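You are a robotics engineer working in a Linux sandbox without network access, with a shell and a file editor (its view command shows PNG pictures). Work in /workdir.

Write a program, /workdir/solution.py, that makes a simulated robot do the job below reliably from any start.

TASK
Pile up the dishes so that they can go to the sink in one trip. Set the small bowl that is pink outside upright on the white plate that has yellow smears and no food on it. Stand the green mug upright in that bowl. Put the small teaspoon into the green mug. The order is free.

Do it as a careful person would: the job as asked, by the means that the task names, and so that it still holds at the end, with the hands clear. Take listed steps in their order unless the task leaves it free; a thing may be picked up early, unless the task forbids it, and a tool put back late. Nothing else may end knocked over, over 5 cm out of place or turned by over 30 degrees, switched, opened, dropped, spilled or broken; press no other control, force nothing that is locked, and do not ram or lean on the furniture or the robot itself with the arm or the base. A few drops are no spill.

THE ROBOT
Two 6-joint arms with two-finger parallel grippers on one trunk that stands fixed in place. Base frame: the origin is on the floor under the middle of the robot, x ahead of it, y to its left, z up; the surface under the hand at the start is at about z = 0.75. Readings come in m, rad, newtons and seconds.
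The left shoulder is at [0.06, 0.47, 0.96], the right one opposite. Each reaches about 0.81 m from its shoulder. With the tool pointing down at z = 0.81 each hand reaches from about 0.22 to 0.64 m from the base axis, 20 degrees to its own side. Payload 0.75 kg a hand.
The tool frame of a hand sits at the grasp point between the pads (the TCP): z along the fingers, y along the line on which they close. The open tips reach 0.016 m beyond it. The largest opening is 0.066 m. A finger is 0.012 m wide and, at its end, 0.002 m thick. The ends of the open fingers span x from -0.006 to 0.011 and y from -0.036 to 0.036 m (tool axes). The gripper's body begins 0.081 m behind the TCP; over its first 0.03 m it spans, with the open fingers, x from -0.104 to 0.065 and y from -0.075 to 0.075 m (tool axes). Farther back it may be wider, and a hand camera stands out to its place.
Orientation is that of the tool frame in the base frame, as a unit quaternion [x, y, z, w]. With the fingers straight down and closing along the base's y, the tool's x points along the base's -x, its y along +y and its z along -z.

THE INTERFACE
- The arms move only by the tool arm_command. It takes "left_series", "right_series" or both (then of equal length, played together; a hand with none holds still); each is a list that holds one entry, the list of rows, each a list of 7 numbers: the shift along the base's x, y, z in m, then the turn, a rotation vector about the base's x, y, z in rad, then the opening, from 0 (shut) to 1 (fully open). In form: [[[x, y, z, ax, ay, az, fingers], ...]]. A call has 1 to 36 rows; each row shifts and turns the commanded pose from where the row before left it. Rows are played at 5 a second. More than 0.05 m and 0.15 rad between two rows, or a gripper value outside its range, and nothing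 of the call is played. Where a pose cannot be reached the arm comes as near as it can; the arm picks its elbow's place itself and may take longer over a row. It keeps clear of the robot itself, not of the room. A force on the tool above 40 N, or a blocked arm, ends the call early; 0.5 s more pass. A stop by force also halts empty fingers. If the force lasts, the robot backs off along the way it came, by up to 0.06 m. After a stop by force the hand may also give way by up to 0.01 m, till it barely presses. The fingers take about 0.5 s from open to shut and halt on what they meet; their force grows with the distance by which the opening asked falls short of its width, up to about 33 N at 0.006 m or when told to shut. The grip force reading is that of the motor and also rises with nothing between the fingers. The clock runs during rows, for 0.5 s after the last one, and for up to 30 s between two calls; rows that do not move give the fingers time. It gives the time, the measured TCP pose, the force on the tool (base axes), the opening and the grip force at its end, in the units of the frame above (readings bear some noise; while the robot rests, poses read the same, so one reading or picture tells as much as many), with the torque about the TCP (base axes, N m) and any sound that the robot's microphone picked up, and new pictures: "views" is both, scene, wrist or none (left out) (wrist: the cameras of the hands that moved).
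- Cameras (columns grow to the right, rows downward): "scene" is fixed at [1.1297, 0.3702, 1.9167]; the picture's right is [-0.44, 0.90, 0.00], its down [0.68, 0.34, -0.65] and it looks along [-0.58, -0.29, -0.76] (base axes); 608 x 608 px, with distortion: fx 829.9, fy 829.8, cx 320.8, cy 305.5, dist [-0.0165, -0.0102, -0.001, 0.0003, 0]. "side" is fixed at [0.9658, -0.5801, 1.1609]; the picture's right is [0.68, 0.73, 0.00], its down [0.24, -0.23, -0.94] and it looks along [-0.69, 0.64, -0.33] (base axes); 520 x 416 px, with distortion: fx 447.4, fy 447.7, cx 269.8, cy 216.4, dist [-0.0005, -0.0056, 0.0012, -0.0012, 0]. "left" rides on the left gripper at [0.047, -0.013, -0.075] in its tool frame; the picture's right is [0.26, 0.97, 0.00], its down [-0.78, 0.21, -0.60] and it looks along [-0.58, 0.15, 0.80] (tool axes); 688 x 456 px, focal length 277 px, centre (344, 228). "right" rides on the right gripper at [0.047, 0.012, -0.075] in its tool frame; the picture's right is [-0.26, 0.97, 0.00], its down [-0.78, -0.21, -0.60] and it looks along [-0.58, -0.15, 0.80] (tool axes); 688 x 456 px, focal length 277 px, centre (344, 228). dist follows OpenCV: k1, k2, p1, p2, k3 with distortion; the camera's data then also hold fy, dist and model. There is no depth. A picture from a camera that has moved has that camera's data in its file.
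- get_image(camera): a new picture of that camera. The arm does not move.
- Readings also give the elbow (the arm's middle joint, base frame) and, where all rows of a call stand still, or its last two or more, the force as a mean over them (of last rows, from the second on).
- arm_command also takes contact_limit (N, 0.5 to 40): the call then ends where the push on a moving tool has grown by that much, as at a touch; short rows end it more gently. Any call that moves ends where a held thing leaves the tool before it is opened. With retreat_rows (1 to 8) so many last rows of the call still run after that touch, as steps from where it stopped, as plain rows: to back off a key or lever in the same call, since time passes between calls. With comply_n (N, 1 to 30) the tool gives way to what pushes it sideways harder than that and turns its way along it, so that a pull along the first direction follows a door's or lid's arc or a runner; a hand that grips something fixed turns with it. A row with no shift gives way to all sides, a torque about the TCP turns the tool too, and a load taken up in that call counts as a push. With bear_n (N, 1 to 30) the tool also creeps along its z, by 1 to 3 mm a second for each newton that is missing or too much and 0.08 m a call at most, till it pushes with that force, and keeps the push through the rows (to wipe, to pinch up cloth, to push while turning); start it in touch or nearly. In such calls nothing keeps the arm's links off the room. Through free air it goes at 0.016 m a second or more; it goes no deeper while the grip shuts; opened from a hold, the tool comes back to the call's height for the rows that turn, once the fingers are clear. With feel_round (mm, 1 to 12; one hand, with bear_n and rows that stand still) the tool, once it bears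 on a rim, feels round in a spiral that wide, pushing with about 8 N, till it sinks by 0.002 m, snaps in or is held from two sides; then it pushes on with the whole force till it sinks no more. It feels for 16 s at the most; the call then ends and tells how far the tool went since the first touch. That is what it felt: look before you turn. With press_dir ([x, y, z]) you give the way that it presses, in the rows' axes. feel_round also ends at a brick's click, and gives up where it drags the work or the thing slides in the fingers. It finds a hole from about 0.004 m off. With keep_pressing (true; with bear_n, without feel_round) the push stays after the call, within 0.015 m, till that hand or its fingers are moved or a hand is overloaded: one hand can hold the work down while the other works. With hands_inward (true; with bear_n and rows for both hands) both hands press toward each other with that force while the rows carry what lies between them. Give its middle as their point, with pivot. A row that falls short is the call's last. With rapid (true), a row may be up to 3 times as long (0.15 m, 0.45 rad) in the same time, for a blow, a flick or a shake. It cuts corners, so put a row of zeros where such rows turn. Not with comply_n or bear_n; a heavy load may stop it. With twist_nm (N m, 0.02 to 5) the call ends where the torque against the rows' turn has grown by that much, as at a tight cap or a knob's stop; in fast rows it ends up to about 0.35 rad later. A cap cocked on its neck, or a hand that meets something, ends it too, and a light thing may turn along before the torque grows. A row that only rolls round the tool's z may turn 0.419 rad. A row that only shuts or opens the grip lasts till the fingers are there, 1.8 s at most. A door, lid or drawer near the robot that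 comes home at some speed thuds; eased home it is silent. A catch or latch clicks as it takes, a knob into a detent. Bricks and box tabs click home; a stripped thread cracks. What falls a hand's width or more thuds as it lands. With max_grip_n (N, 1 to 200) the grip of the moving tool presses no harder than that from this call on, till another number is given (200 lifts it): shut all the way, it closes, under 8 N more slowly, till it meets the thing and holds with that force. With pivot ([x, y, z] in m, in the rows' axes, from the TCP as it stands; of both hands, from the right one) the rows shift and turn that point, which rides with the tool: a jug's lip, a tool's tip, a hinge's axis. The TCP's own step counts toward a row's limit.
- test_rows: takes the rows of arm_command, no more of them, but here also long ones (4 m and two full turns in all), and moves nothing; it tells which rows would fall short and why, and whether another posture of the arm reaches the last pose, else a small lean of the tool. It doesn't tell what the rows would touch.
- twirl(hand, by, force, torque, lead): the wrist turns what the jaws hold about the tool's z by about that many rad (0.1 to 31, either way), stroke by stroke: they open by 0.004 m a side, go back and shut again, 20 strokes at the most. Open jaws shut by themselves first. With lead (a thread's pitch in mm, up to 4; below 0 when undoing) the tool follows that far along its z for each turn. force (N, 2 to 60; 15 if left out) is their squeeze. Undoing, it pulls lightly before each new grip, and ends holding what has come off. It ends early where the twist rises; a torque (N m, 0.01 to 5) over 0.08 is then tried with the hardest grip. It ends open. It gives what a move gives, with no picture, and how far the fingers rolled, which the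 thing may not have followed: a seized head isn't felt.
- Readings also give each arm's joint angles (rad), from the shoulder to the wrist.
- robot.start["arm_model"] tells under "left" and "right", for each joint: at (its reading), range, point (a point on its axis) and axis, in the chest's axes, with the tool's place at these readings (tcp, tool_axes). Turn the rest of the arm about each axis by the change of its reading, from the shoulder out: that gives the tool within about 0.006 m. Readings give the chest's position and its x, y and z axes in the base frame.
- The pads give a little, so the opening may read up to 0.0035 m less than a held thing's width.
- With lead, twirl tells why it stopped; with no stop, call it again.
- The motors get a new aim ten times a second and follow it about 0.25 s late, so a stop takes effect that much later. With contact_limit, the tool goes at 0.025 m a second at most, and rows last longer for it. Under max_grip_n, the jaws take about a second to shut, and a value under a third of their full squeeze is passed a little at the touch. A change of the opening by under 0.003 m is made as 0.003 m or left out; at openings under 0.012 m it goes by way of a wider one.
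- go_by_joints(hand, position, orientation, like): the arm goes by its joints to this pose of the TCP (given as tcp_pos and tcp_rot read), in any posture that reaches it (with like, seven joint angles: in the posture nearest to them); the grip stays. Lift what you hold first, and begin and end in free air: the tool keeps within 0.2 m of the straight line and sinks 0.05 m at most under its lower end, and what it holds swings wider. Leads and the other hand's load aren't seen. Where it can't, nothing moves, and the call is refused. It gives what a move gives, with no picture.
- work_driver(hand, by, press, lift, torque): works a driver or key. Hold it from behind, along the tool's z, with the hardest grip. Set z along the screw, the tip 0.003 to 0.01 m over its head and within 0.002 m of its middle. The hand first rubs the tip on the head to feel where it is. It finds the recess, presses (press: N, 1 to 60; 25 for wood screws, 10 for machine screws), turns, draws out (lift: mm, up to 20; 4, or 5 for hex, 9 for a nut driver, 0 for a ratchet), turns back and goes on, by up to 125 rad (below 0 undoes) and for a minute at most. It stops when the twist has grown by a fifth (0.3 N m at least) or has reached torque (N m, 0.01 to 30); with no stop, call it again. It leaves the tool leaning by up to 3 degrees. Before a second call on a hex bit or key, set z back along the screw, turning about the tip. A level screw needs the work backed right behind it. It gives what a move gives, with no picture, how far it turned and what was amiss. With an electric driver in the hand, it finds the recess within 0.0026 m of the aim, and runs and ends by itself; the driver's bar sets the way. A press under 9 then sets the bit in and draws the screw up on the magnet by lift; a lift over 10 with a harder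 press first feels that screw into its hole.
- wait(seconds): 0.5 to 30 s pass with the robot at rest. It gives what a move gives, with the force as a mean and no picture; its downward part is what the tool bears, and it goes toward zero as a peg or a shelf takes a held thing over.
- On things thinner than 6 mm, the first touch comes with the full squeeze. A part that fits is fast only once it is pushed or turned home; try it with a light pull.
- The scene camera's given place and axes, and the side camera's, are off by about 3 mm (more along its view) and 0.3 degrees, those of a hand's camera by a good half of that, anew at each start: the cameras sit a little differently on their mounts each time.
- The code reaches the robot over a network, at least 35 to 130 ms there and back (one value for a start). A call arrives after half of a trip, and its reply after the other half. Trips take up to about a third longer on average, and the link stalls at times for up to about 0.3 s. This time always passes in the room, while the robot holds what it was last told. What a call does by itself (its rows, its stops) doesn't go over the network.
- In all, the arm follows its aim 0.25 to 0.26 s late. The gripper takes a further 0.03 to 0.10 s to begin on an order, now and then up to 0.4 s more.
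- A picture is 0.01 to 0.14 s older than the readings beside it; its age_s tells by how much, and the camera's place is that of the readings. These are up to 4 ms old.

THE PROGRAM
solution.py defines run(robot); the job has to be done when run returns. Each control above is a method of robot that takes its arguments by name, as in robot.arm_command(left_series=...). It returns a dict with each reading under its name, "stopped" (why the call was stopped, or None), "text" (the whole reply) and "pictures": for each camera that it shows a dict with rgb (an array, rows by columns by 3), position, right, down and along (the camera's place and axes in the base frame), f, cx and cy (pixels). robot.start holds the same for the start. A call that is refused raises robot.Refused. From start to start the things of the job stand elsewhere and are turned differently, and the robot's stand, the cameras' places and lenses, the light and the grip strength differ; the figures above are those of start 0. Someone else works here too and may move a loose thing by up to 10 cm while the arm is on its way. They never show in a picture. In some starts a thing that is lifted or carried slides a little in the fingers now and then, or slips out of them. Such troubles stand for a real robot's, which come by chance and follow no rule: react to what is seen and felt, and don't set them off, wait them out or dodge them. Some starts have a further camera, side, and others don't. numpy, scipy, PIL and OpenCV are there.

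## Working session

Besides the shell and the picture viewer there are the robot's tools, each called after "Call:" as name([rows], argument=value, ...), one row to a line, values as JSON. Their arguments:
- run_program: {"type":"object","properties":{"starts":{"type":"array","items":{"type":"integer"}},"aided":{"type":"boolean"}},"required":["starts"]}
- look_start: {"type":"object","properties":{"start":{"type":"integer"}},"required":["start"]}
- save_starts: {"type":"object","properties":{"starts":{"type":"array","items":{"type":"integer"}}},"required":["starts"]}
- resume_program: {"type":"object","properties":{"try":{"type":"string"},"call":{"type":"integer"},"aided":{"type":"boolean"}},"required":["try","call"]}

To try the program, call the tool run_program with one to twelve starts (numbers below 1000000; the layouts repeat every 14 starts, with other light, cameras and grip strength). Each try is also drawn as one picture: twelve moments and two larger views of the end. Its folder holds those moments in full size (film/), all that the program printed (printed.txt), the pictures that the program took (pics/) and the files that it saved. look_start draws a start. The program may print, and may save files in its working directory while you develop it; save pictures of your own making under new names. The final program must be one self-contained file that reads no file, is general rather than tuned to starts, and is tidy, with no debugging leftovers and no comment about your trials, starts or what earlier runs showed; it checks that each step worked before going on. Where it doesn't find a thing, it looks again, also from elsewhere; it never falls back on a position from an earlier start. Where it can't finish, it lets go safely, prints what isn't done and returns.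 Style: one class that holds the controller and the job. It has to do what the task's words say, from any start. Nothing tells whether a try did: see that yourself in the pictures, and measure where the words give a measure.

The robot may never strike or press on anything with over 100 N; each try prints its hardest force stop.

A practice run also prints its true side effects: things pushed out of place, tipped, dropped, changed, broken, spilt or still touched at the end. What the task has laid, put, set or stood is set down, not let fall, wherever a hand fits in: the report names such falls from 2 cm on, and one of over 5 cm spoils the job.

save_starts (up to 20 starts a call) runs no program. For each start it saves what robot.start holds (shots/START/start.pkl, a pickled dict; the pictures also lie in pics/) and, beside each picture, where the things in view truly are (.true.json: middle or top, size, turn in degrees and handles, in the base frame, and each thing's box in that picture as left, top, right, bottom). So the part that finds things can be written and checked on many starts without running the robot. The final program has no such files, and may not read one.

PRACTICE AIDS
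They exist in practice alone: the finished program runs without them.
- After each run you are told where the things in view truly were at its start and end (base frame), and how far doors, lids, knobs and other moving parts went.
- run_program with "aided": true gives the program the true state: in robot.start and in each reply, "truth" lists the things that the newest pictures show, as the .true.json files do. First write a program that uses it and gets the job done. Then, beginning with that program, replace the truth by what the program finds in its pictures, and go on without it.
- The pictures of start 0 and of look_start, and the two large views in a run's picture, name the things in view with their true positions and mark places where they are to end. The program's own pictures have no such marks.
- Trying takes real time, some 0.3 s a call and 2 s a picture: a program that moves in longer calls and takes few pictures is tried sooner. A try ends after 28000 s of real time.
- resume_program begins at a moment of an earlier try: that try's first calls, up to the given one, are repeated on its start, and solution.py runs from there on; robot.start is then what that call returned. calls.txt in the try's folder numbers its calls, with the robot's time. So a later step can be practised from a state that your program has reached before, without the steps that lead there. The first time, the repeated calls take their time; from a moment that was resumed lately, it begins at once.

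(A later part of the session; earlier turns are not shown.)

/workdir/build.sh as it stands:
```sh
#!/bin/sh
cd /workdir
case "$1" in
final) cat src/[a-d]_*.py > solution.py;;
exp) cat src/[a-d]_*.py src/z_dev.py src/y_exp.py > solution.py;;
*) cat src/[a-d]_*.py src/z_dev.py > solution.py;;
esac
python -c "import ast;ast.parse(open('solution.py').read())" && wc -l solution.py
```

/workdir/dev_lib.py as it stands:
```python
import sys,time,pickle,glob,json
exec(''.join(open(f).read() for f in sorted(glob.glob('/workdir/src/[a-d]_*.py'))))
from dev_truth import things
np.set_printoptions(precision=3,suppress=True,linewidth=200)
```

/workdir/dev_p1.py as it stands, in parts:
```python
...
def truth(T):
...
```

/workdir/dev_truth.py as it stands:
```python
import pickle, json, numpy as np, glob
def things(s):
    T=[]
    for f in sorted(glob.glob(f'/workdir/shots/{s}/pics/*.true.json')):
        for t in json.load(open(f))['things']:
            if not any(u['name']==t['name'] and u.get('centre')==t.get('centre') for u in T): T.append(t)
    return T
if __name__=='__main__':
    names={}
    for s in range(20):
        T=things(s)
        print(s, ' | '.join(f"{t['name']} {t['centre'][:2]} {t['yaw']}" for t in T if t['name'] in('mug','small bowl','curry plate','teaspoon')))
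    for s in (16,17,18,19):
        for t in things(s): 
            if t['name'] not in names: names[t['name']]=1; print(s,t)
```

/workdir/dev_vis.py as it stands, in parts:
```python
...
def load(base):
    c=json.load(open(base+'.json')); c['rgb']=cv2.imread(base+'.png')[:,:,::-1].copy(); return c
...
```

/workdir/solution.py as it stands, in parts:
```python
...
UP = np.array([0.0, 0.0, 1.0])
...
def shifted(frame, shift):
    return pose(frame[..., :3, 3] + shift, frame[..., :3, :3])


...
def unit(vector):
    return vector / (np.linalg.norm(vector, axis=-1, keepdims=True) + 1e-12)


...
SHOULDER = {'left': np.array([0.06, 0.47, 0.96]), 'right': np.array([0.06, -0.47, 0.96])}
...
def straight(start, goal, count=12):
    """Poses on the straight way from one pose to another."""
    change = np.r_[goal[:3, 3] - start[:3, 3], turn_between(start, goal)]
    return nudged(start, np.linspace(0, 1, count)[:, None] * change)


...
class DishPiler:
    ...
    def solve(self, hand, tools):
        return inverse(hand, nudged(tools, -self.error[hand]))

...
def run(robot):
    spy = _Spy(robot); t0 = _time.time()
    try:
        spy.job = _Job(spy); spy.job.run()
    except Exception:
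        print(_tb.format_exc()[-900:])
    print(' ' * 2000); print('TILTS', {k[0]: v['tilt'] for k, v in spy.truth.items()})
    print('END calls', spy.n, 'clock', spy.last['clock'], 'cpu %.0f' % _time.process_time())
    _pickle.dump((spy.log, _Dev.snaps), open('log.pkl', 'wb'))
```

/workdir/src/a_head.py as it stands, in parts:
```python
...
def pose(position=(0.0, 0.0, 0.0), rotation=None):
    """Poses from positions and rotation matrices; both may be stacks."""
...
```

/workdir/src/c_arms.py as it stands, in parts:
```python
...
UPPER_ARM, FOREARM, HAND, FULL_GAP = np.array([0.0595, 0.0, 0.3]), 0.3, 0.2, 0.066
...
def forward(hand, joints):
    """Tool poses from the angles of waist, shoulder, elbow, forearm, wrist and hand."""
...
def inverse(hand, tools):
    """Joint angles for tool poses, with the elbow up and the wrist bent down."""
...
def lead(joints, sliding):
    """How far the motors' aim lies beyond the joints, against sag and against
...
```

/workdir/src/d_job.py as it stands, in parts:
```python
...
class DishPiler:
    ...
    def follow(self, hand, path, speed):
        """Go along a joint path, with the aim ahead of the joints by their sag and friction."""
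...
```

```bash
cd /workdir; cat edit.py show.sh slips.sh; python dev_k8.py 14 6 | tail -70; ls; ls runs 2>/dev/null | tail -5
```

```text
def sub(f,a,b):
    f='/workdir/src/'+{'a':'a_head.py','b':'b_vision.py','c':'c_arms.py','d':'d_job.py','z':'z_dev.py'}[f]
    s=open(f).read(); assert s.count(a)==1,(a,s.count(a)); open(f,'w').write(s.replace(a,b))
def cut(f,a,b,new):
    f='/workdir/src/'+{'a':'a_head.py','b':'b_vision.py','c':'c_arms.py','d':'d_job.py','z':'z_dev.py'}[f]
    s=open(f).read(); assert s.count(a)==1,(a,s.count(a)); i=s.index(a); k=s.index(b,i) if b else len(s); open(f,'w').write(s[:i]+new+s[k:])
#!/bin/sh
# show.sh RUN FROM WIDTH : compact printed log
f=$(ls -d /workdir/runs/$1*|head -1)/printed.txt
tail -n +${2:-1} $f | grep -v '^    ' | sed -E 's/ p \([^)]*\)(\[[^]]*\])?//; s/0\.([0-9]{3})/.\1/g; s/ e\[[^]]*\] r\[[^]]*\]//; s/ look//' | cut -c1-${3:-150}
#!/bin/sh
for d in runs/$1*; do s=$(grep -E 'SLIDE|left the tool|slipped' $d/printed.txt | grep -v '^Trouble: the .* arm was' | awk '/STOPPED/{printf "!"} /slipped/{printf "(slip)"} /SLIDE/{ if ($0 ~ /g0.0000/) printf "%s0 ", toupper(substr($3,1,1)); else printf "%s ", substr($3,1,1)}'); printf "%s | " "$(basename $d | sed 's/_start/:/;s/^0//') $s"; done; echo
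17:88 214 ok   H g 6.9 T13  al -40 roll -0 pitch   7 skew   1 cam  1 grip 33 Fz 10 el 1.27
16:72 137 ok   H g 8.0 T13  al -40 roll -4 pitch   1 skew -14 cam -1 grip 33 Fz  8 el 0.78
15:55  85 ok   - g 6.9 T0   al -40 roll  3 pitch -29 skew   0 cam  1 grip 22 Fz  6 el 0.99
17:91 142 ok   H g 7.3 T5   al -40 roll  0 pitch  18 skew  -1 cam -1 grip 33 Fz  8 el 1.00
16:76 215 ok   H g 7.7 T13  al -39 roll -1 pitch  10 skew   0 cam -1 grip 23 Fz 10 el 0.99
16:82  83 ok   H g 8.4 T0   al -39 roll -1 pitch  36 skew -16 cam -1 grip 23 Fz  7 el 0.96
15:60 233 ok   H g 7.2 T13  al -39 roll  0 pitch -10 skew   0 cam  1 grip 22 Fz 10 el 0.90
17:85 185 ok   H g 5.0 T176 al -39 roll -2 pitch  -0 skew   2 cam -1 grip 33 Fz  7 el 0.93
17:94 175 ok   H g 7.0 T13  al -38 roll -3 pitch  18 skew   0 cam -1 grip 33 Fz  7 el 1.09
17:84 160 ok   H g 7.2 T18  al -38 roll -3 pitch  -8 skew  16 cam  1 grip 21 Fz  8 el 1.02
16:75 122 ok   H g 7.2 T18  al -37 roll  1 pitch  22 skew  -1 cam -1 grip 33 Fz  8 el 1.04
15:59  77 ok   - g 6.5 T0   al -37 roll  0 pitch -27 skew  -1 cam  1 grip 33 Fz  4 el 0.88
14:43 173 ok   H g 7.0 T18  al -37 roll  4 pitch  25 skew   1 cam -1 grip 31 Fz  5 el 1.43
17:90 313 ok   H g 6.7 T13  al -37 roll -0 pitch  -1 skew  -1 cam  1 grip 28 Fz 10 el 1.62
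17:90 146 ok   - g17.4 T18  al -36 roll -2 pitch  12 skew  -0 cam -1 grip  0 Fz -1 el 1.71
14:48 122 ok   H g 6.9 T18  al -36 roll  2 pitch   8 skew  -0 cam -1 grip 33 Fz  8 el 1.62
16:74 156 ok   H g 7.0 T13  al -36 roll -0 pitch   8 skew  -2 cam  1 grip 33 Fz 10 el 1.30
17:83 123 ok   H g 7.0 T0   al -35 roll -0 pitch  10 skew  -0 cam  1 grip 33 Fz  8 el 1.24
16:77 106 ok   H g 7.9 T0   al -35 roll -1 pitch  28 skew -15 cam -1 grip 16 Fz  5 el 0.98
15:55 136 ok   H g 7.4 T5   al -35 roll  1 pitch   2 skew  -0 cam -1 grip 21 Fz 11 el 1.79
14:50 135 ok   H g 7.7 T5   al -35 roll  3 pitch  10 skew  -1 cam -1 grip 24 Fz  7 el 1.15
15:59 121 ok   H g 7.1 T0   al -34 roll  2 pitch  -5 skew   1 cam -1 grip 33 Fz 11 el 1.83
17:83  83 ok   - g 6.3 T0   al -34 roll  1 pitch -30 skew   2 cam  1 grip 33 Fz  7 el 1.10
15:57  93 ok   H g 7.2 T0   al -34 roll  1 pitch  16 skew   1 cam -1 grip 30 Fz  8 el 1.06
14:52 109 ok   H g 7.0 T13  al -34 roll -3 pitch   9 skew  -1 cam -1 grip 33 Fz  7 el 1.04
14:51  88 ok   H g 6.6 T0   al -34 roll -1 pitch   6 skew   1 cam -1 grip 26 Fz  7 el 1.36
14:53  82 ok   H g 7.4 T0   al -34 roll  1 pitch  11 skew   0 cam -1 grip 21 Fz  6 el 1.30
14:42 117 ok   H g 6.8 T13  al -34 roll  0 pitch  -3 skew  -0 cam -1 grip 30 Fz  5 el 1.00
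15:58 127 ok   H g 6.7 T0   al -33 roll -1 pitch  19 skew  -1 cam  1 grip 33 Fz 11 el 1.14
15:58  89 ok   - g 6.5 T0   al -33 roll -1 pitch -19 skew   1 cam  1 grip 33 Fz  8 el 1.19
14:45 136 ok   H g 7.3 T0   al -32 roll -2 pitch   9 skew  -0 cam -1 grip 21 Fz  5 el 1.18
15:62 122 ok   H g 7.3 T0   al -31 roll -1 pitch  10 skew  -0 cam -1 grip 28 Fz  8 el 1.34
15:56 112 ok   H g 7.0 T13  al -31 roll -2 pitch  26 skew  -1 cam -1 grip 25 Fz  8 el 0.84
15:44 124 ok   H g 7.0 T5   al -31 roll -2 pitch  11 skew   0 cam -1 grip 34 Fz 11 el 1.16
14:46 126 ok   H g 6.7 T5   al -31 roll -0 pitch  23 skew  -1 cam -1 grip 23 Fz  8 el 1.42
17:87 153 ok   - g 5.3 T19  al -24 roll -1 pitch  -4 skew -47 cam -1 grip 33 Fz 11 el 1.36
14:46  91 ok   - g 5.2 T0   al  -9 roll  1 pitch -19 skew  -0 cam  1 grip 23 Fz  4 el 0.98
17:88 109 ok   - g 4.6 T0   al  -6 roll -1 pitch -19 skew   0 cam  1 grip 33 Fz  6 el 0.96
14:45  94 ok   - g 5.1 T0   al  -2 roll  3 pitch -28 skew   1 cam  1 grip 21 Fz  4 el 1.15
15:44  83 ok   - g27.4 T0   al  40 roll -1 pitch -19 skew   1 cam  1 grip 32 Fz  8 el 0.98
16:76 166 roll H g 7.4 T18  al -43 roll -0 pitch   1 skew  -0 cam -1 grip 23 Fz 10 el 1.06
15:60 184 roll H g 7.2 T18  al -42 roll -1 pitch  -9 skew  -1 cam  1 grip 22 Fz 11 el 0.95
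16:76 124 roll H g 7.4 T18  al -41 roll  2 pitch  -1 skew  -1 cam -1 grip 23 Fz  9 el 1.12
17:90 266 roll H g 6.9 T18  al -41 roll  2 pitch   3 skew  -1 cam  1 grip 28 Fz 10 el 1.60
14:43  92 roll - g 7.0 T0   al -34 roll  2 pitch  26 skew  -0 cam -1 grip 29 Fz  5 el 1.21
14:43 129 roll H g 7.0 T18  al -33 roll  2 pitch  27 skew  -1 cam -1 grip 31 Fz  4 el 1.32
17:84 119 roll0- g 1.6 T3   al -43 roll  0 pitch  -8 skew  15 cam -1 grip 32 Fz  6 el 1.01
16:74 119 roll0- g 1.7 T13  al -42 roll  1 pitch  18 skew  29 cam  1 grip 33 Fz  8 el 1.01
17:85  95 roll0- g 1.5 T0   al -42 roll -1 pitch   8 skew  -0 cam -1 grip 33 Fz  6 el 0.88
16:75  86 roll0- g 2.6 T0   al -41 roll  1 pitch  18 skew -16 cam -1 grip  5 Fz  8 el 1.07
17:90 168 roll0- g 1.3 T18  al -41 roll  3 pitch   8 skew   1 cam -1 grip 28 Fz 11 el 1.75
17:88 150 roll0- g 1.4 T0   al -40 roll -2 pitch  10 skew   1 cam  1 grip 33 Fz 10 el 1.22
17:86 124 roll0- g 1.4 T13  al -39 roll -5 pitch  10 skew -15 cam -1 grip 32 Fz  7 el 0.90
17:91  83 roll0- g 1.4 T0   al -39 roll  0 pitch  18 skew -15 cam -1 grip 33 Fz  8 el 0.94
17:94 117 roll0- g 1.1 T18  al -38 roll  1 pitch  16 skew  16 cam -1 grip 34 Fz  8 el 1.04
17:90 209 roll0- g 1.4 T18  al -36 roll  5 pitch  13 skew   0 cam -1 grip 28 Fz 12 el 1.77
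17:87 410 roll0- g 2.6 T14  al -33 roll  1 pitch   1 skew   1 cam -1 grip 34 Fz  8 el 1.23
17:86  87 roll0- g 2.4 T0   al -33 roll  1 pitch -34 skew  16 cam  1 grip  4 Fz  6 el 0.93
15:63 115 roll0- g 1.7 T13  al -32 roll  5 pitch  12 skew   1 cam -1 grip 22 Fz  8 el 0.82
17:90 106 roll0- g 2.6 T5   al -29 roll  1 pitch -36 skew -15 cam  1 grip  4 Fz  6 el 1.00
17:87 303 roll0- g 2.0 T17  al -28 roll -0 pitch  -0 skew  -1 cam  1 grip 33 Fz 14 el 1.25
17:87 343 roll0- g 2.1 T17  al -28 roll  1 pitch   2 skew  -2 cam  1 grip 33 Fz 12 el 1.27
14:47 116 roll0- g 1.3 T13  al -25 roll -0 pitch  28 skew   1 cam -1 grip 33 Fz  2 el 1.13
17:84  81 roll0- g 1.8 T0   al -10 roll  2 pitch -30 skew -32 cam  1 grip 33 Fz  6 el 0.89
16:72  99 roll0- g 1.9 T0   al  -7 roll  1 pitch -28 skew  15 cam  1 grip 33 Fz  6 el 0.89
16:64  94 roll0- g 1.9 T0   al  -6 roll  3 pitch -15 skew -31 cam  1 grip 30 Fz 10 el 1.29
16:74  80 roll0- g 1.7 T13  al  -5 roll -3 pitch -18 skew  16 cam  1 grip 33 Fz  6 el 1.02
16:76  87 roll0- g 1.9 T0   al  -4 roll  2 pitch -27 skew -15 cam  1 grip 23 Fz  7 el 0.81
17:89  89 rollDROP- g 7.8 T0   al -44 roll -2 pitch  24 skew   0 cam -1 grip 21 Fz  6 el 1.12
17:87 198 rollDROP- g 2.7 T171 al -30 roll  1 pitch   0 skew  16 cam -1 grip 33 Fz 12 el 1.27
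build.sh
dev_b1.py
dev_c1.py
dev_e1.py
dev_h1.py
dev_h2.py
dev_h3.py
dev_h4.py
dev_h5.py
dev_h6.py
dev_k1.py
dev_k2.py
dev_k3.py
dev_k4.py
dev_k5.py
dev_k6.py
dev_k7.py
dev_k8.py
dev_kin.py
dev_lib.py
dev_log.py
dev_m1.py
dev_m2.py
dev_m3.py
dev_m4.py
dev_m5.py
dev_p1.py
dev_p2.py
dev_p3.py
dev_p4.py
dev_p5.py
dev_p6.py
dev_p7.py
dev_plan.py
dev_plan2.py
dev_q1.py
dev_s1.py
dev_s2.py
dev_s3.py
dev_s4.py
dev_s5.py
dev_s6.py
dev_s7.py
dev_s8.py
dev_s9.py
dev_show.py
dev_t1.py
dev_t2.py
dev_truth.py
dev_v1.py
dev_v2.py
dev_v3.py
dev_view.py
dev_vis.py
dev_w.py
edit.py
pics
runs
shots
show.sh
slips.sh
solution.py
src
start0
viz
017_start90
017_start91
017_start92
017_start93
017_start94
```

```bash
cd /workdir; cat dev_k7.py; python dev_k7.py 13 | tail -40; python dev_k8.py 14 6 | head -40
```

```text
from dev_view import *
# every loss of a held thing: where, from what height, gap before
for d in sorted(glob.glob('runs/*/log.pkl')):
    tag=d.split('/')[1]
    if int(tag[:3])<int(sys.argv[1]): continue
    R=Run(tag); prev=None; shut=None; rows_since=0
    for n,name,kw,rep in R.log:
        if name!='arm_command': continue
        h='left' if 'left_series' in kw else 'right'; rows=np.array(kw[h+'_series'][0]); g=rep[h+'_finger_gap']
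        if rows[0,6]>0.02 and rows[-1,6]<0.01: shut=(n,rep['clock'],np.array(rep[h+'_tcp_pos']),g)
        if rep['stopped'] and 'left the tool' in rep['stopped'] and shut:
            p=np.array(rep[h+'_tcp_pos']); T=rep['truth']; T=T['things'] if isinstance(T,dict) else T
            near=min([t for t in T if t['name'] in('mug','small bowl','teaspoon')],key=lambda t:np.linalg.norm((np.array(t['centre'])-shut[2])[:2]) + (0.2 if (t['name']=='teaspoon')!=(shut[2][2]<0.79) else 0))
            print(tag[1:],n,near['name'],'g at shut %.1f before %.1f'%(1000*shut[3],1000*prev),'t %.1f'%(rep['clock']-shut[1]),'moved',np.round(1000*(p-shut[2])),'T',near['tilt'])
        prev=g
13_start33 287 teaspoon g at shut 6.9 before 6.9 t 5.2 moved [-17.  19.  83.] T 13
13_start37 58 mug g at shut 7.0 before 3.9 t 11.2 moved [-163. -114.  102.] T 89
13_start41 94 teaspoon g at shut 6.5 before 6.5 t 5.5 moved [-37.   1.  45.] T 5
14_start44 123 small bowl g at shut 44.0 before 38.6 t 32.3 moved [ -33. -285.  251.] T 0
14_start47 220 teaspoon g at shut 2.3 before 2.3 t 1.7 moved [-2. -2.  6.] T 18
15_start60 86 teaspoon g at shut 6.8 before 6.8 t 4.4 moved [-2. -2. 22.] T 13
15_start63 96 teaspoon g at shut 2.1 before 1.3 t 6.5 moved [-1.  1. 16.] T 13
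16_start54 103 teaspoon g at shut 8.1 before 8.1 t 27.4 moved [-320.   35.  128.] T 62
16_start64 158 teaspoon g at shut 7.0 before 7.0 t 2.6 moved [-1. -1. 20.] T 0
16_start77 50 mug g at shut 6.3 before 5.0 t 7.1 moved [-66. -71.  54.] T 0
17_start85 140 teaspoon g at shut 7.7 before 7.7 t 6.9 moved [-107.   48.  146.] T 176
17_start85 166 teaspoon g at shut 8.1 before 8.1 t 5.0 moved [16.  8. 96.] T 178
17_start87 19 small bowl g at shut 8.9 before 8.9 t 7.3 moved [ 17. -96.  47.] T 0
17_start87 127 teaspoon g at shut 5.2 before 5.3 t 9.6 moved [-126.  -80.   62.] T 19
17_start88 19 small bowl g at shut 9.7 before 9.7 t 5.6 moved [ -36. -106.   41.] T 0
17_start88 194 teaspoon g at shut 8.0 before 8.0 t 2.1 moved [-4.  1. 16.] T 13
17_start89 107 teaspoon g at shut 7.8 before 1.5 t 14.9 moved [ 2. -1. 31.] T 18
17_start89 134 teaspoon g at shut 8.4 before 8.4 t 4.3 moved [ 5.  5. 51.] T 5
17_start89 164 teaspoon g at shut 8.1 before 8.1 t 5.9 moved [ 6.  4. 54.] T 18
17_start89 189 teaspoon g at shut 7.8 before 7.8 t 5.7 moved [  1.   4. 113.] T 1
17_start91 121 teaspoon g at shut 0.0 before 40.9 t 0.0 moved [0. 0. 0.] T 2
17_start92 60 mug g at shut 8.3 before 7.7 t 7.2 moved [ 4.  1. 37.] T 0
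17_start93 111 teaspoon g at shut 8.1 before 8.1 t 5.1 moved [ 7.  2. 48.] T 13
17_start93 140 teaspoon g at shut 7.8 before 7.8 t 10.8 moved [-155.   64.  183.] T 18
17_start94 96 teaspoon g at shut 8.5 before 8.5 t 2.4 moved [-1. -2. 15.] T 18
17:88 191 DROP - g 8.0 T18  al -46 roll -0 pitch   7 skew  15 cam  1 grip  6 Fz 10 el 1.23
17:93 105 DROP - g 8.1 T0   al -46 roll  1 pitch  -4 skew   1 cam -1 grip 21 Fz  8 el 1.19
17:94  93 DROP - g 8.5 T0   al -46 roll -3 pitch   7 skew  15 cam -1 grip  4 Fz 11 el 0.91
17:89 157 DROP - g 8.1 T5   al -45 roll -1 pitch  16 skew  -0 cam -1 grip 21 Fz 10 el 1.00
17:89 183 DROP - g 7.8 T18  al -43 roll  5 pitch  18 skew  -0 cam -1 grip 21 Fz  8 el 1.09
17:93 132 DROP H g 7.8 T13  al -43 roll -2 pitch   0 skew  -1 cam -1 grip 20 Fz 10 el 1.29
16:64 155 DROP - g 7.0 T18  al -41 roll  4 pitch -12 skew  -0 cam -1 grip 30 Fz 10 el 0.78
17:85 160 DROP - g 8.1 T176 al -40 roll  1 pitch  -7 skew -30 cam -1 grip 33 Fz  9 el 1.03
17:85 134 DROP - g 7.7 T13  al -40 roll  2 pitch  16 skew  -0 cam -1 grip 32 Fz  8 el 1.12
17:89 128 DROP - g 8.4 T18  al -39 roll  3 pitch  19 skew -15 cam -1 grip 16 Fz  6 el 1.06
16:54  81 DROP H g 8.1 T0   al -38 roll  1 pitch  36 skew -15 cam -1 grip 33 Fz  8 el 1.06
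17:87 120 DROP - g 5.2 T0   al -20 roll -3 pitch -30 skew  -0 cam  1 grip 33 Fz  6 el 1.05
17:94 151 miss - g 0.0 T13  al -46 roll  2 pitch  15 skew  30 cam -1 grip 24 Fz  8 el 1.12
17:91 119 miss - g 0.0 T13  al -42 roll -5 pitch  18 skew -16 cam -1 grip 26 Fz  0 el 0.78
16:64 130 miss - g 0.0 T18  al -41 roll  4 pitch  -6 skew  -0 cam -1 grip 24 Fz  2 el 0.80
16:68  91 miss - g 0.0 T0   al -40 roll  0 pitch  35 skew -16 cam -1 grip 24 Fz  6 el 0.97
17:87 236 miss - g 0.0 T19  al -37 roll -5 pitch  -3 skew  31 cam -1 grip 25 Fz  9 el 1.24
17:90  86 miss - g 0.0 T0   al -35 roll  0 pitch -36 skew -15 cam  1 grip 22 Fz  1 el 0.97
17:87 384 miss - g 0.0 T14  al -22 roll  1 pitch  -1 skew  14 cam -1 grip 26 Fz 11 el 1.25
16:70 129 ok   - g11.2 T18  al -47 roll  4 pitch  -1 skew  -0 cam -1 grip  2 Fz  2 el 1.16
17:89 210 ok   H g 8.4 T0   al -46 roll -1 pitch  12 skew -30 cam -1 grip 21 Fz  8 el 0.92
16:64 179 ok   H g 8.0 T0   al -46 roll  1 pitch -12 skew   1 cam -1 grip 30 Fz  7 el 0.95
16:47  86 ok   H g 8.1 T0   al -44 roll -0 pitch  16 skew   0 cam -1 grip 33 Fz  5 el 0.90
17:86 162 ok   H g 8.2 T18  al -44 roll  5 pitch   1 skew -16 cam -1 grip 24 Fz 12 el 1.20
16:66  82 ok   H g 8.0 T0   al -44 roll  1 pitch   8 skew  29 cam -1 grip 18 Fz  7 el 0.91
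16:68 115 ok   H g 8.2 T0   al -42 roll -1 pitch  26 skew   0 cam -1 grip 31 Fz  9 el 0.97
16:70 152 ok   H g 7.1 T13  al -41 roll -1 pitch  -0 skew   0 cam -1 grip 33 Fz  7 el 1.10
17:88 214 ok   H g 6.9 T13  al -40 roll -0 pitch   7 skew   1 cam  1 grip 33 Fz 10 el 1.27
16:72 137 ok   H g 8.0 T13  al -40 roll -4 pitch   1 skew -14 cam -1 grip 33 Fz  8 el 0.78
15:55  85 ok   - g 6.9 T0   al -40 roll  3 pitch -29 skew   0 cam  1 grip 22 Fz  6 el 0.99
17:91 142 ok   H g 7.3 T5   al -40 roll  0 pitch  18 skew  -1 cam -1 grip 33 Fz  8 el 1.00
16:76 215 ok   H g 7.7 T13  al -39 roll -1 pitch  10 skew   0 cam -1 grip 23 Fz 10 el 0.99
16:82  83 ok   H g 8.4 T0   al -39 roll -1 pitch  36 skew -16 cam -1 grip 23 Fz  7 el 0.96
15:60 233 ok   H g 7.2 T13  al -39 roll  0 pitch -10 skew   0 cam  1 grip 22 Fz 10 el 0.90
17:85 185 ok   H g 5.0 T176 al -39 roll -2 pitch  -0 skew   2 cam -1 grip 33 Fz  7 el 0.93
17:94 175 ok   H g 7.0 T13  al -38 roll -3 pitch  18 skew   0 cam -1 grip 33 Fz  7 el 1.09
17:84 160 ok   H g 7.2 T18  al -38 roll -3 pitch  -8 skew  16 cam  1 grip 21 Fz  8 el 1.02
16:75 122 ok   H g 7.2 T18  al -37 roll  1 pitch  22 skew  -1 cam -1 grip 33 Fz  8 el 1.04
15:59  77 ok   - g 6.5 T0   al -37 roll  0 pitch -27 skew  -1 cam  1 grip 33 Fz  4 el 0.88
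14:43 173 ok   H g 7.0 T18  al -37 roll  4 pitch  25 skew   1 cam -1 grip 31 Fz  5 el 1.43
```

```bash
cd /workdir; ./show.sh 017_start92 1 170 | head -90; cat dev_log.py
```

```text
3 7s SURVEY m (.667 -.092 .750 t0)[4 -6 0 T0] b (.281 .141 .750 t0)[3 -5 0 T0] s (.622 -.375 .750 t0)[1 -9 0 T0]
UNDONE ['bowl', 'mug', 'spoon']
PLAN bowl right 0.07 direct elbow 1.06 tilt 20 20 
6 16s r S:bmp W:b g.0500 b (.281 .141 .750 t0)[3 -5 0 T0]
10 19s r S:bmp W:b g.0500 b (.281 .141 .750 t0)[3 -5 0 T0]
15 24s r S:bmp W:b g.0500 b (.281 .141 .750 t0)[3 -5 0 T0]
20 30s r S:bmp W:b g.0097 b* (.283 .140 .772 t2)[4 -6 -5 T1]
25 40s r S:bmp W:bp g.0097 b* (.337 -.233 .804 t0)[2 -8 -5 T2]
28 41s r S:bmp W:bp g.0097 b* (.344 -.231 .805 t1)[2 -9 -4 T3]
31 44s r S:bmp W:bp g.0097 b* (.343 -.231 .778 t0)[2 -8 -4 T3]
35 land [ 9.2  5.7  2.4 -2.8]
39 57s SURVEY m (.667 -.092 .750 t0)[6 -7 0 T0] b (.340 -.229 .755 t0)[2 -7 0 T0] s (.622 -.375 .750 t0)[1 -9 0 T0]
UNDONE ['mug', 'spoon']
PLAN mug right 8.08 direct elbow 0.79 tilt 45 45 
42 64s r S:bmp W:m g.0418 m (.667 -.093 .750 t0)[6 -7 0 T0]
45 66s r S:bmp W:m g.0418 m (.659 -.030 .750 t0)[5 -7 0 T0]
PLAN mug right 12.65 direct elbow 0.75 tilt 50 50 
48 68s r S:bmp W:m g.0418 m (.658 -.030 .750 t0)[5 -7 0 T0]
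51 71s r S:bmp W:m g.0418 m (.658 -.029 .750 t0)[5 -6 0 T0]
55 76s r S:bmp W:m g.0418 m (.658 -.030 .750 t0)[5 -7 -1 T0]
58 STOPPED stopped in row 5 (right hand): the force on the tool passed its limit 
59 STOPPED stopped in row 4 (right hand): the force on the tool passed its limit 
60 STOPPED stopped in row 5 (right hand): the held thing left the tool; the comma
60 SLIDE mug [24. 16. 27.] g.0000 T0 z.797
Trouble: the right arm was stopped: stopped in row 5 (right hand): the held thing left the tool; the commanded pose is now the measured one
65 99s SURVEY m (.651 -.013 .750 t0)[5 -6 0 T0] b (.340 -.229 .755 t0)[2 -7 0 T0] s (.622 -.375 .750 t0)[1 -9 0 T0]
UNDONE ['mug', 'spoon']
PLAN mug right 13.10 direct elbow 0.73 tilt 50 50 
68 106s r S:bmp W:m g.0419 m (.651 -.013 .750 t0)[5 -6 0 T0]
71 109s r S:bmp W:m g.0419 m (.651 -.013 .750 t0)[5 -6 0 T0]
75 114s r S:bmp W:m g.0419 m (.651 -.013 .750 t0)[5 -6 0 T0]
78 STOPPED stopped in row 5 (right hand): the force on the tool passed its limit 
79 STOPPED stopped in row 5 (right hand): the force on the tool passed its limit 
80 STOPPED stopped in row 5 (right hand): the force on the tool passed its limit 
81 STOPPED stopped in row 5 (right hand): the force on the tool passed its limit 
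82 STOPPED stopped in row 4 (right hand): the force on the tool passed its limit 
83 STOPPED stopped in row 5 (right hand): the force on the tool passed its limit 
84 STOPPED stopped in row 5 (right hand): the force on the tool passed its limit 
85 STOPPED stopped in row 4 (right hand): the force on the tool passed its limit 
Trouble: the right arm is held up
89 134s r S:mp W:m g.0077 m* (.642 -.017 .772 t0)[4 -9 0 T3]
90 STOPPED stopped in row 2 (right hand): the force on the tool passed its limit 
101 land [23.4 23.8 24.2 22.5 16.8 15.7  9.8  8.8  4.4  4.7  4.6  4.5]
105 159s SURVEY m (.646 -.009 .750 t0)[5 -6 0 T0] b (.340 -.229 .755 t0)[2 -7 0 T0] s (.622 -.375 .750 t0)[1 -9 0 T0]
UNDONE ['mug', 'spoon']
PLAN mug right 13.30 direct elbow 0.71 tilt 50 50 
108 166s r S:bm W:m g.0418 m (.646 -.008 .750 t0)[5 -6 1 T0]
111 169s r S:bmp W:m g.0418 m (.646 -.009 .750 t0)[5 -6 1 T0]
115 173s r S:bmp W:m g.0418 m (.646 -.009 .750 t0)[5 -5 0 T0]
117 STOPPED stopped in row 7 (right hand): the force on the tool passed its limit 
120 180s r S:bmp W:m g.0061 m* (.649 -.007 .769 t1)[4 -7 1 T4]
121 STOPPED stopped in row 10 (right hand): the force on the tool passed its limit
122 STOPPED stopped in row 5 (right hand): the force on the tool passed its limit 
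123 STOPPED stopped in row 5 (right hand): the force on the tool passed its limit 
124 STOPPED stopped in row 5 (right hand): the force on the tool passed its limit 
125 STOPPED stopped in row 5 (right hand): the force on the tool passed its limit 
126 STOPPED stopped in row 5 (right hand): the force on the tool passed its limit 
127 STOPPED stopped in row 5 (right hand): the force on the tool passed its limit 
128 STOPPED stopped in row 6 (right hand): the force on the tool passed its limit 
Trouble: the right arm is held up
132 197s r S:bmp W:m g.0061 m* (.638 -.022 .765 t3)[4 -7 2 T2]
135 STOPPED stopped in row 4 (right hand): the force on the tool passed its limit 
136 STOPPED stopped in row 4 (right hand): the force on the tool passed its limit 
137 STOPPED stopped in row 3 (right hand): the force on the tool passed its limit 
141 209s r S:bmp W:m g.0059 m* (.643 -.013 .752 t1)[3 -7 1 T2]
144 212s r S:bmp W:m g.0059 m* (.646 -.009 .771 t0)[3 -7 0 T2]
151 land [10.4  7.6  2.7  1.4  0.8  0.8]
155 232s SURVEY m (.648 -.003 .750 t0)[4 -5 0 T0] b (.340 -.230 .755 t0)[2 -8 0 T0] s (.622 -.375 .750 t0)[1 -9 0 T0]
UNDONE ['mug', 'spoon']
PLAN mug right 14.56 relay elbow 0.79 tilt 54 54 
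158 238s r S:mp W:m g.0421 m (.648 -.003 .750 t0)[4 -5 1 T0]
161 242s r S:bmp W:m g.0421 m (.648 -.003 .750 t0)[5 -6 0 T0]
168 250s r S:bmp W:m g.0421 m (.649 -.003 .750 t0)[5 -6 0 T0]
171 STOPPED stopped in row 4 (right hand): the force on the tool passed its limit 
172 STOPPED stopped in row 4 (right hand): the force on the tool passed its limit 
173 STOPPED stopped in row 3 (right hand): the force on the tool passed its limit 
175 STOPPED stopped in row 3 (right hand): the force on the tool passed its limit 
178 263s r S:bmp W:m g.0056 m* (.656 .003 .758 t8)[2 -11 -4 T15]
Trouble: the mug cannot be carried to its place
182 267s r S:bmp W:m g.0056 m* (.661 .003 .775 t11)[4 -9 -1 T14]
183 STOPPED stopped in row 2 (right hand): the force on the tool passed its limit 
188 land [17.8 26.9 19.9 16.  15.8 18.9]
192 285s SURVEY m (.665 .009 .750 t0)[4 -6 0 T0] b (.340 -.229 .755 t0)[2 -7 0 T0] s (.622 -.375 .750 t0)[1 -9 0 T0]
UNDONE ['mug', 'spoon']
Trouble: no hand can bring the mug to the bowl
193 285s SURVEY m (.665 .009 .750 t0)[4 -6 0 T0] b (.340 -.229 .755 t0)[2 -7 0 T0] s (.622 -.375 .750 t0)[1 -9 0 T0]
UNDONE ['mug', 'spoon']
Trouble: no hand can bring the mug to the bowl
194 285s SURVEY m (.665 .009 .750 t0)[5 -6 0 T0] b (.340 -.229 .755 t0)[2 -7 0 T0] s (.622 -.375 .750 t0)[1 -9 0 T0]
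UNDONE ['mug', 'spoon']
from dev_lib import *
R=glob.glob(f'/workdir/runs/{sys.argv[1]}*')[0]; log,snaps=pickle.load(open(R+'/log.pkl','rb'))
a,b=int(sys.argv[2]),int(sys.argv[3])
for n,name,kw,rep in log:
    if a<=n<=b and name!='get_image' and 'clock' in rep:
        h='left' if 'left_series' in kw else 'right'
        q=np.array(rep[h+'_joint angles'])[[0,1,3,4,5,6]]
        rows=np.array(kw[h+'_series'][0]) if h+'_series' in kw else np.zeros((1,7))
        print(n,h[0],len(rows),'d',np.round(rows[:,:3].sum(0)*1000).astype(int),'q',np.round(q,2),'p',np.round(rep[h+'_tcp_pos'],3),'F',np.round(rep[h+'_contact_force']).astype(int),'g%.4f'%rep[h+'_finger_gap'],(rep['stopped'] or '')[:18])
```

```bash
cd /workdir; cat src/y_exp.py; python dev_log.py 017_start92 50 63; python dev_log.py 017_start92 76 90; sed -n 50,62p runs/017_start92/calls.txt | cut -c1-200
```

```text
def _mug_grasps(pitch, depth, shift):
    down = pose(rotation=about('y', np.pi))
    side, sign, flip = grid(circle(48)[8:-7], (-1, 1), (0.0, np.pi)).T
    p = sign * np.radians(pitch)
    rim = pose((0.037, 0.0, 0.095), about('z', np.pi / 2))
    tools = (pose(rotation=about('z', side)) @ rim
             @ pose(np.c_[-sign * shift, 0 * p, -depth + 0 * p], about('y', p) @ about('z', flip)) @ down)
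    return tools, 0 * p


class _Exp(_Dev):
    def show(self, tag): pass

    def state_line(self, hand, tag):
        t = self.robot.truth['mug']; tool = self.tool(hand)
        c = (np.array(t['centre']) - tool[:3, 3]) * 1000
        return '%s g%.1f z%.0f dz%.0f T%d' % (tag, self.gap[hand] * 1000, 1000 * t['centre'][2] - 797, c[2], t['tilt'])

    def run(self):
        global grasps
        self.survey()
        for cfg in CONFIGS:
            out = []
            try:
                holds, _ = _mug_grasps(*cfg)
                opts = [(self.hold_costs(h, 'mug', self.things['mug'][None], holds)[0][0], h) for h in HANDS]
                c, h = min(opts, key=lambda o: o[0].min()); plan = SimpleNamespace(hand=h, hold=holds[c.argmin()], cost=c.min())
                if c.min() == np.inf: print(cfg, 'unreachable'); continue
                self.plan = lambda name: plan
                self.approach('mug')
                grasp = self.things['mug'] @ plan.hold
                self.glide(h, raised(grasp, 0.04), tolerance=0.005); self.glide(h, grasp, 0.01)
                self.sight(h, 'mug')
                off = (self.tool(h)[:3, 3] - (self.things['mug'] @ plan.hold)[:3, 3]) * 1000
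                out.append(self.state_line(h, '%s e%.2f off%s' % (h[0], self.joints[h][2], np.round(off).astype(int).tolist())))
                self.set_gap(h, 0.0); self.send(h, np.zeros((2, 6))); out.append(self.state_line(h, 'shut'))
                tool = self.tool(h); self.held = SimpleNamespace(hand=h, name='mug', pose=np.linalg.inv(tool) @ self.things['mug'], origin=self.things['mug'])
                self.glide(h, shifted(tool, 0.025 * UP), 0.01, 0.01); out.append(self.state_line(h, 'up'))
                self.glide(h, shifted(tool, (-0.03, 0, 0.025)), 0.02, 0.02); self.glide(h, shifted(tool, 0.025 * UP), 0.02, 0.02); out.append(self.state_line(h, 'moved'))
                self.glide(h, shifted(tool, 0.006 * UP), 0.008, 0.01); self.land(h, tool[2, 3], 0.0)
                self.let_go(h)
            except RuntimeError as e:
                out.append(str(e)[:90]); self.held = None; self.let_go(h)
            print(cfg, ' | '.join(out))
            self.survey()

    def land(self, *a): return DishPiler.land(self, *a)


CONFIGS = [(30, 0.014, 0.0), (30, 0.022, 0.004), (40, 0.013, 0.0), (40, 0.013, 0.006), (50, 0.012, 0.0), (50, 0.012, 0.007), (50, 0.005, 0.0), (60, 0.006, 0.004), (60, 0.001, 0.0)]
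_Job = _Exp
52 r 4 d [  2   2 -14] q [ 0.64  1.02  0.72  0.34  0.56 -0.37] p [ 0.627 -0.004  0.89 ] F [-1 -2  5] g0.0418 
53 r 11 d [ -1  -4 -49] q [ 0.64  1.07  0.76  0.36  0.48 -0.4 ] p [ 0.625 -0.007  0.844] F [-15 -10   4] g0.0418 
56 r 5 d [0 0 0] q [ 0.64  1.07  0.76  0.35  0.48 -0.4 ] p [ 0.626 -0.008  0.844] F [ 2 -1  7] g0.0083 
57 r 7 d [ 3  2 55] q [ 0.64  1.07  0.74  0.32  0.53 -0.36] p [ 0.624 -0.01   0.846] F [ 16  11 -12] g0.0077 
58 r 5 d [ 1  0 19] q [ 0.64  1.07  0.74  0.33  0.54 -0.37] p [ 0.623 -0.009  0.848] F [ 7  6 -1] g0.0077 stopped in row 5 (
59 r 5 d [ 5  4 54] q [ 0.64  1.06  0.75  0.31  0.53 -0.35] p [ 0.622 -0.009  0.846] F [-6 -4 -1] g0.0077 stopped in row 4 (
60 r 5 d [ 9  2 58] q [ 0.64  1.03  0.72  0.31  0.54 -0.35] p [ 0.63  -0.006  0.88 ] F [-10  -7   0] g0.0000 stopped in row 5 (
61 r 2 d [0 0 0] q [ 0.64  1.03  0.72  0.31  0.54 -0.35] p [ 0.63  -0.006  0.88 ] F [-9 -6  0] g0.0000 
62 r 5 d [0 0 0] q [ 0.64  1.03  0.72  0.31  0.54 -0.35] p [ 0.63  -0.007  0.879] F [-13  -9  -2] g0.0301 
63 r 12 d [ 0  1 87] q [ 0.64  1.    0.59  0.24  0.68 -0.27] p [ 0.633 -0.006  0.942] F [ 1  0 -9] g0.0301 
76 r 5 d [0 0 0] q [ 0.67  1.09  0.73  0.3   0.48 -0.32] p [0.619 0.009 0.844] F [11  8  6] g0.0085 
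77 r 7 d [ 3  2 56] q [ 0.67  1.09  0.71  0.27  0.53 -0.28] p [0.616 0.007 0.847] F [ 11   8 -14] g0.0077 
78 r 5 d [ 4 -2 18] q [ 0.67  1.09  0.7   0.28  0.54 -0.29] p [0.618 0.007 0.85 ] F [-2  0 -1] g0.0077 stopped in row 5 (
79 r 5 d [ 3  4 52] q [ 0.68  1.09  0.69  0.27  0.54 -0.29] p [0.616 0.01  0.854] F [ 2  3 -1] g0.0077 stopped in row 5 (
80 r 5 d [ 7 -3 49] q [ 0.67  1.09  0.7   0.28  0.54 -0.29] p [0.617 0.006 0.85 ] F [10  8 -2] g0.0077 stopped in row 5 (
81 r 5 d [ 4  4 53] q [ 0.67  1.08  0.69  0.27  0.54 -0.28] p [0.618 0.009 0.856] F [ 7  5 -1] g0.0077 stopped in row 5 (
82 r 5 d [ 5 -1 46] q [ 0.67  1.08  0.71  0.28  0.53 -0.29] p [0.617 0.005 0.847] F [-7 -4 -1] g0.0077 stopped in row 4 (
83 r 5 d [ 4  6 54] q [ 0.67  1.08  0.69  0.27  0.55 -0.28] p [0.618 0.009 0.858] F [ 4  3 -2] g0.0077 stopped in row 5 (
84 r 5 d [ 5  0 44] q [ 0.67  1.08  0.7   0.28  0.54 -0.29] p [0.619 0.007 0.856] F [4 3 0] g0.0077 stopped in row 5 (
85 r 4 d [ 2  4 46] q [ 0.67  1.08  0.7   0.28  0.54 -0.28] p [0.617 0.008 0.854] F [ 3  3 -2] g0.0077 stopped in row 4 (
86 r 2 d [0 0 0] q [ 0.67  1.08  0.7   0.28  0.54 -0.28] p [0.616 0.008 0.853] F [0 3 0] g0.0077 
87 r 6 d [ 2  3 67] q [ 0.67  1.08  0.65  0.24  0.61 -0.24] p [0.616 0.008 0.867] F [ 12   9 -17] g0.0077 
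90 r 3 d [ -3  -2 -35] q [ 0.67  1.08  0.65  0.24  0.61 -0.24] p [0.616 0.008 0.866] F [-12  -9  -2] g0.0077 stopped in row 2 (
50 71.5 s get_image
51 71.6 s get_image
52 73.5 s arm_command
53 76.3 s arm_command
54 76.4 s get_image
55 76.5 s get_image
56 79.0 s arm_command
57 81.0 s arm_command
58 82.6 s arm_command
59 83.8 s arm_command
60 86.2 s arm_command
61 87.2 s arm_command
62 89.2 s arm_command
```

```bash
cd /workdir; cat > dev_f1.py <<'E'
from dev_lib import *
import collections
st=[];al=[]
for d in sorted(glob.glob('runs/*/log.pkl')):
    tag=d.split('/')[1]
    if int(tag[:3])<13: continue
    log,snaps=pickle.load(open(d,'rb')); prev=log[0][3]
    for n,name,kw,rep in log:
        if name!='arm_command': continue
        h='left' if 'left_series' in kw else 'right'; rows=np.array(kw[h+'_series'][0])
        q0=np.array(prev[h+'_joint angles'])[[0,1,3,4,5,6]]; q=np.array(rep[h+'_joint angles'])[[0,1,3,4,5,6]]
        stop=bool(rep['stopped'] and 'force' in rep['stopped'])
        held=rows[-1,6]<0.01
        if min(q0[2],q[2])<1.0: al.append((min(q0[2],q[2]),held,stop,q[2]-q0[2]))
        if stop and not tag.startswith('017_start92'): print(tag[1:],n,h[0],'held' if held else '-','el %.2f->%.2f sh %.2f->%.2f'%(q0[2],q[2],q0[1],q[1]),np.round(rows[:,:3].sum(0)*1000).astype(int),len(rows),rep['stopped'][11:18])
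        prev=rep
al=np.array(al,float)
for lo,hi in((0,.6),(.6,.7),(.7,.75),(.75,.8),(.8,.85),(.85,.9),(.9,1)):
    for held in(0,1):
        m=(al[:,0]>=lo)&(al[:,0]<hi)&(al[:,1]==held); r=m&(al[:,3]>0.1)
        print(lo,hi,'held',held,'n',m.sum(),'stops',int(al[m,2].sum()),'big retractions',r.sum())
E
python dev_f1.py
```

```text
14_start44 61 r held el 0.94->0.84 sh 0.94->0.97 [-49 -91   7] 22 row 15 
14_start45 60 l held el 0.67->0.72 sh 0.91->0.91 [-2  0 16] 4 row 4 (
14_start45 61 l held el 0.72->0.73 sh 0.91->0.89 [-2 -2 39] 4 row 4 (
14_start45 62 l held el 0.73->0.75 sh 0.89->0.89 [-4 -1 27] 2 row 2 (
14_start45 63 l held el 0.75->0.75 sh 0.89->0.88 [-2 -2 32] 2 row 2 (
14_start50 49 r held el 0.89->0.81 sh 0.95->0.99 [-98 -44   8] 21 row 14 
16_start70 131 r held el 1.16->1.16 sh 0.89->0.89 [ 0  0 -4] 5 row 3 (
17_start90 148 r held el 1.71->1.71 sh 0.62->0.62 [ 0  0 -4] 5 row 3 (
17_start90 229 r held el 1.73->1.73 sh 0.61->0.61 [ 0  0 -4] 2 row 2 (
0 0.6 held 0 n 38 stops 0 big retractions 9
0 0.6 held 1 n 6 stops 0 big retractions 0
0.6 0.7 held 0 n 32 stops 0 big retractions 8
0.6 0.7 held 1 n 43 stops 13 big retractions 0
0.7 0.75 held 0 n 35 stops 0 big retractions 12
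0.7 0.75 held 1 n 38 stops 16 big retractions 0
0.75 0.8 held 0 n 58 stops 0 big retractions 7
0.75 0.8 held 1 n 40 stops 3 big retractions 4
0.8 0.85 held 0 n 71 stops 0 big retractions 17
0.8 0.85 held 1 n 30 stops 2 big retractions 5
0.85 0.9 held 0 n 185 stops 0 big retractions 27
0.85 0.9 held 1 n 94 stops 0 big retractions 12
0.9 1 held 0 n 569 stops 0 big retractions 59
0.9 1 held 1 n 262 stops 0 big retractions 38
```

```bash
cd /workdir; cat > src/y_exp.py <<'E'

def _kept(hand, joints, like):
    tools, rotation = forward(hand, joints), forward(hand, like)[..., :3, :3]
    return inverse(hand, pose(tools[..., :3, 3] + HAND * (rotation[..., 2] - tools[..., :3, 2]), rotation))


class _Exp(_Dev):
    def line(self, tag):
        h = 'right'; r = self.robot.last; t = self.robot.truth.get('mug')
        print(self.robot.n, tag, np.round(self.joints[h], 3), np.round(r[h + '_tcp_pos'], 3), 'F', np.round(r[h + '_contact_force']), 'g%.4f' % self.gap[h], t and (np.round(t['centre'], 3), t['tilt']))

    def run(self):
        h = 'right'
        self.opening[h] = 0.0
        self.sliding[h] = np.array([0, 1, 1, 1, -1, -1.0]); self.beyond[h] = lead(self.joints[h], self.sliding[h])
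        like = self.joints[h]
        def go(ds, de, tag):
            q = self.joints[h].copy()
            p = np.array([q + (0, ds * s, de * s, 0, 0, 0) for s in np.linspace(0.1, 1, 10)])
            if ds: p[:, 2] -= 0.002 * self.sliding[h][2]
            else: p[:, 1] -= 0.002 * self.sliding[h][1]
            self.follow(h, _kept(h, p, like), 0.012); self.line(tag)
        self.line('start')
        go(-0.03, 0, 'sh'); go(-0.03, 0, 'sh'); go(-0.04, 0, 'sh'); go(-0.04, 0, 'sh')
        go(0, 0.05, 'el'); go(0, 0.05, 'el')
        go(-0.08, 0, 'sh'); go(0, 0.12, 'el'); go(-0.08, 0, 'sh'); go(0, 0.12, 'el')


_Job = _Exp
E
./build.sh exp
```

```text
1670 solution.py
```

Call:
resume_program(try="017_start92", call=56, aided=true)

```text
start 92: the program ran to its end; ended at 86 s after 4 calls; force stops 1, the hardest at 40 N; side effects: none; picture: runs/018_start92/film.png
truly, at the start (base frame, m): small bowl middle [0.278, 0.146, 0.781], turned 94.0 degrees; curry plate middle [0.34, -0.224, 0.764], turned -120.0 degrees; mug middle [0.648, -0.099, 0.797], turned -139.0 degrees; teaspoon middle [0.621, -0.366, 0.757], turned -177.0 degrees; toothpick holder middle [0.278, -0.411, 0.764], turned -46.0 degrees; chicken scrap middle [0.63, -0.482, 0.765], turned -117.0 degrees; jug lid middle [0.482, -0.652, 0.97], turned 28.0 degrees; tumbler middle [0.53, 0.245, 0.796], turned -90.0 degrees; chicken bone middle [0.645, -0.489, 0.766], turned -142.0 degrees; chicken scrap middle [0.651, -0.509, 0.767], turned -70.0 degrees; flatbread piece middle [0.665, -0.492, 0.758]; chicken scrap middle [0.672, -0.495, 0.765], turned -105.0 degrees
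truly, at the end (base frame, m): small bowl middle [0.338, -0.222, 0.786], turned 81.0 degrees; curry plate middle [0.34, -0.224, 0.764], turned -120.0 degrees; mug middle [0.635, -0.021, 0.797], turned -152.0 degrees; teaspoon middle [0.621, -0.366, 0.757], turned -177.0 degrees; mug middle [0.665, 0.225, 0.797], turned 110.0 degrees; salt shaker middle [0.86, 0.0, 0.794], turned -90.0 degrees; tumbler middle [0.835, 0.1, 0.796], turned -90.0 degrees; tumbler middle [0.53, 0.245, 0.796], turned -90.0 degrees
line 901, in follow
    if self.send(hand, np.repeat(moves / pieces[:, None], pieces, axis=0)):
       ~~~~~~~~~^^^^^^^^^^^^^^^^^^^^^^^^^^^^^^^^^^^^^^^^^^^^^^^^^^^^^^^^^^
  File "solution.py", line 875, in send
    raise RuntimeError(f'the {hand} arm was stopped: {reply["stopped"]}')
RuntimeError: the right arm was stopped: stopped in row 7 (right hand): the held thing left the tool; the commanded pose is now the measured one

                                                                                                                                                                                                                                                                                                                                                                                                                                                                                                                                                                                                                                                                                                                                                                                                                                                                                                                                                                                                                                                                                                                                                                                                                                                                                                                                                                                                                                                                                                            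                                                                                                                                                                                                                                                                                                                                                                                                                                                                                                                                                                    
TILTS {'b': 0, 'p': 0, 'm': 0, 's': 0}
END calls 4 clock 86.4 cpu 0
```

```bash
cd /workdir; head -12 runs/018_start92/printed.txt | cut -c1-200; python dev_log.py 018_start92 0 10
```

```text
0 start [ 0.641  1.073  0.761  0.354  0.478 -0.398] [ 0.626 -0.008  0.843] F [2. 1. 6.] g0.0083 (array([ 0.632, -0.035,  0.799]), 5)
1 sh [ 0.641  1.066  0.756  0.332  0.513 -0.374] [ 0.625 -0.01   0.846] F [ 21.  14. -10.] g0.0077 (array([ 0.631, -0.036,  0.798]), 4)
2 sh [ 0.641  1.065  0.749  0.33   0.525 -0.36 ] [ 0.624 -0.009  0.848] F [  6.   4. -15.] g0.0077 (array([ 0.63 , -0.034,  0.8  ]), 4)
3 STOPPED stopped in row 6 (right hand): the force on the tool passed its limit 
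4 STOPPED stopped in row 7 (right hand): the held thing left the tool; the comma
 File "solution.py", line 1636, in run
    spy.job = _Job(spy); spy.job.run()
                         ~~~~~~~~~~~^^
  File "solution.py", line 1665, in run
    go(-0.03, 0, 'sh'); go(-0.03, 0, 'sh'); go(-0.04, 0, 'sh'); go(-0.04, 0, 'sh')
                                            ~~^^^^^^^^^^^^^^^^
  File "solution.py", line 1663, in go
0 r 1 d [0 0 0] q [ 0.64  1.07  0.76  0.35  0.48 -0.4 ] p [ 0.626 -0.008  0.843] F [2 1 6] g0.0083 
1 r 5 d [ 2  1 46] q [ 0.64  1.07  0.76  0.33  0.51 -0.37] p [ 0.625 -0.01   0.846] F [ 21  14 -10] g0.0077 
2 r 5 d [ 1  1 21] q [ 0.64  1.06  0.75  0.33  0.52 -0.36] p [ 0.624 -0.009  0.848] F [  6   4 -15] g0.0077 
3 r 6 d [ 1  0 28] q [ 0.64  1.06  0.73  0.32  0.55 -0.35] p [ 0.624 -0.009  0.853] F [11  8  0] g0.0077 stopped in row 6 (
4 r 7 d [ 3  2 54] q [ 0.64  1.02  0.74  0.31  0.54 -0.35] p [ 0.628 -0.006  0.882] F [-12  -6   0] g0.0000 stopped in row 7 (
```

```bash
cd /workdir; cat > src/y_exp.py <<'E'

class _Exp(_Dev):
    def line(self, tag):
        h = 'right'; r = self.robot.last; t = self.robot.truth.get('mug')
        print(self.robot.n, tag, np.round(self.joints[h], 3), np.round(r[h + '_tcp_pos'], 3), 'F', np.round(r[h + '_contact_force']), 'g%.4f' % self.gap[h], t and (np.round(t['centre'], 3).tolist(), t['tilt']))

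    def run(self):
        h = 'right'
        self.opening[h] = 0.0
        self.sliding[h] = np.array([0, 1, 1, 1, -1, -1.0]); self.beyond[h] = lead(self.joints[h], self.sliding[h])
        self.line('start')
        tool = self.tool(h)
        inward = unit((SHOULDER[h] - tool[:3, 3]) * (1, 1, 0))
        try:
            self.follow(h, self.solve(h, straight(tool, shifted(tool, 0.07 * inward + 0.015 * UP))), 0.03); self.line('drag')
            tool = self.tool(h)
            self.follow(h, self.solve(h, straight(tool, shifted(tool, 0.025 * UP))), 0.01); self.line('lift')
        except RuntimeError as e:
            self.line(str(e)[:30])


_Job = _Exp
E
./build.sh exp; sed -i "s/print(' ' \* 2000); //" solution.py
```

```text
1663 solution.py
```

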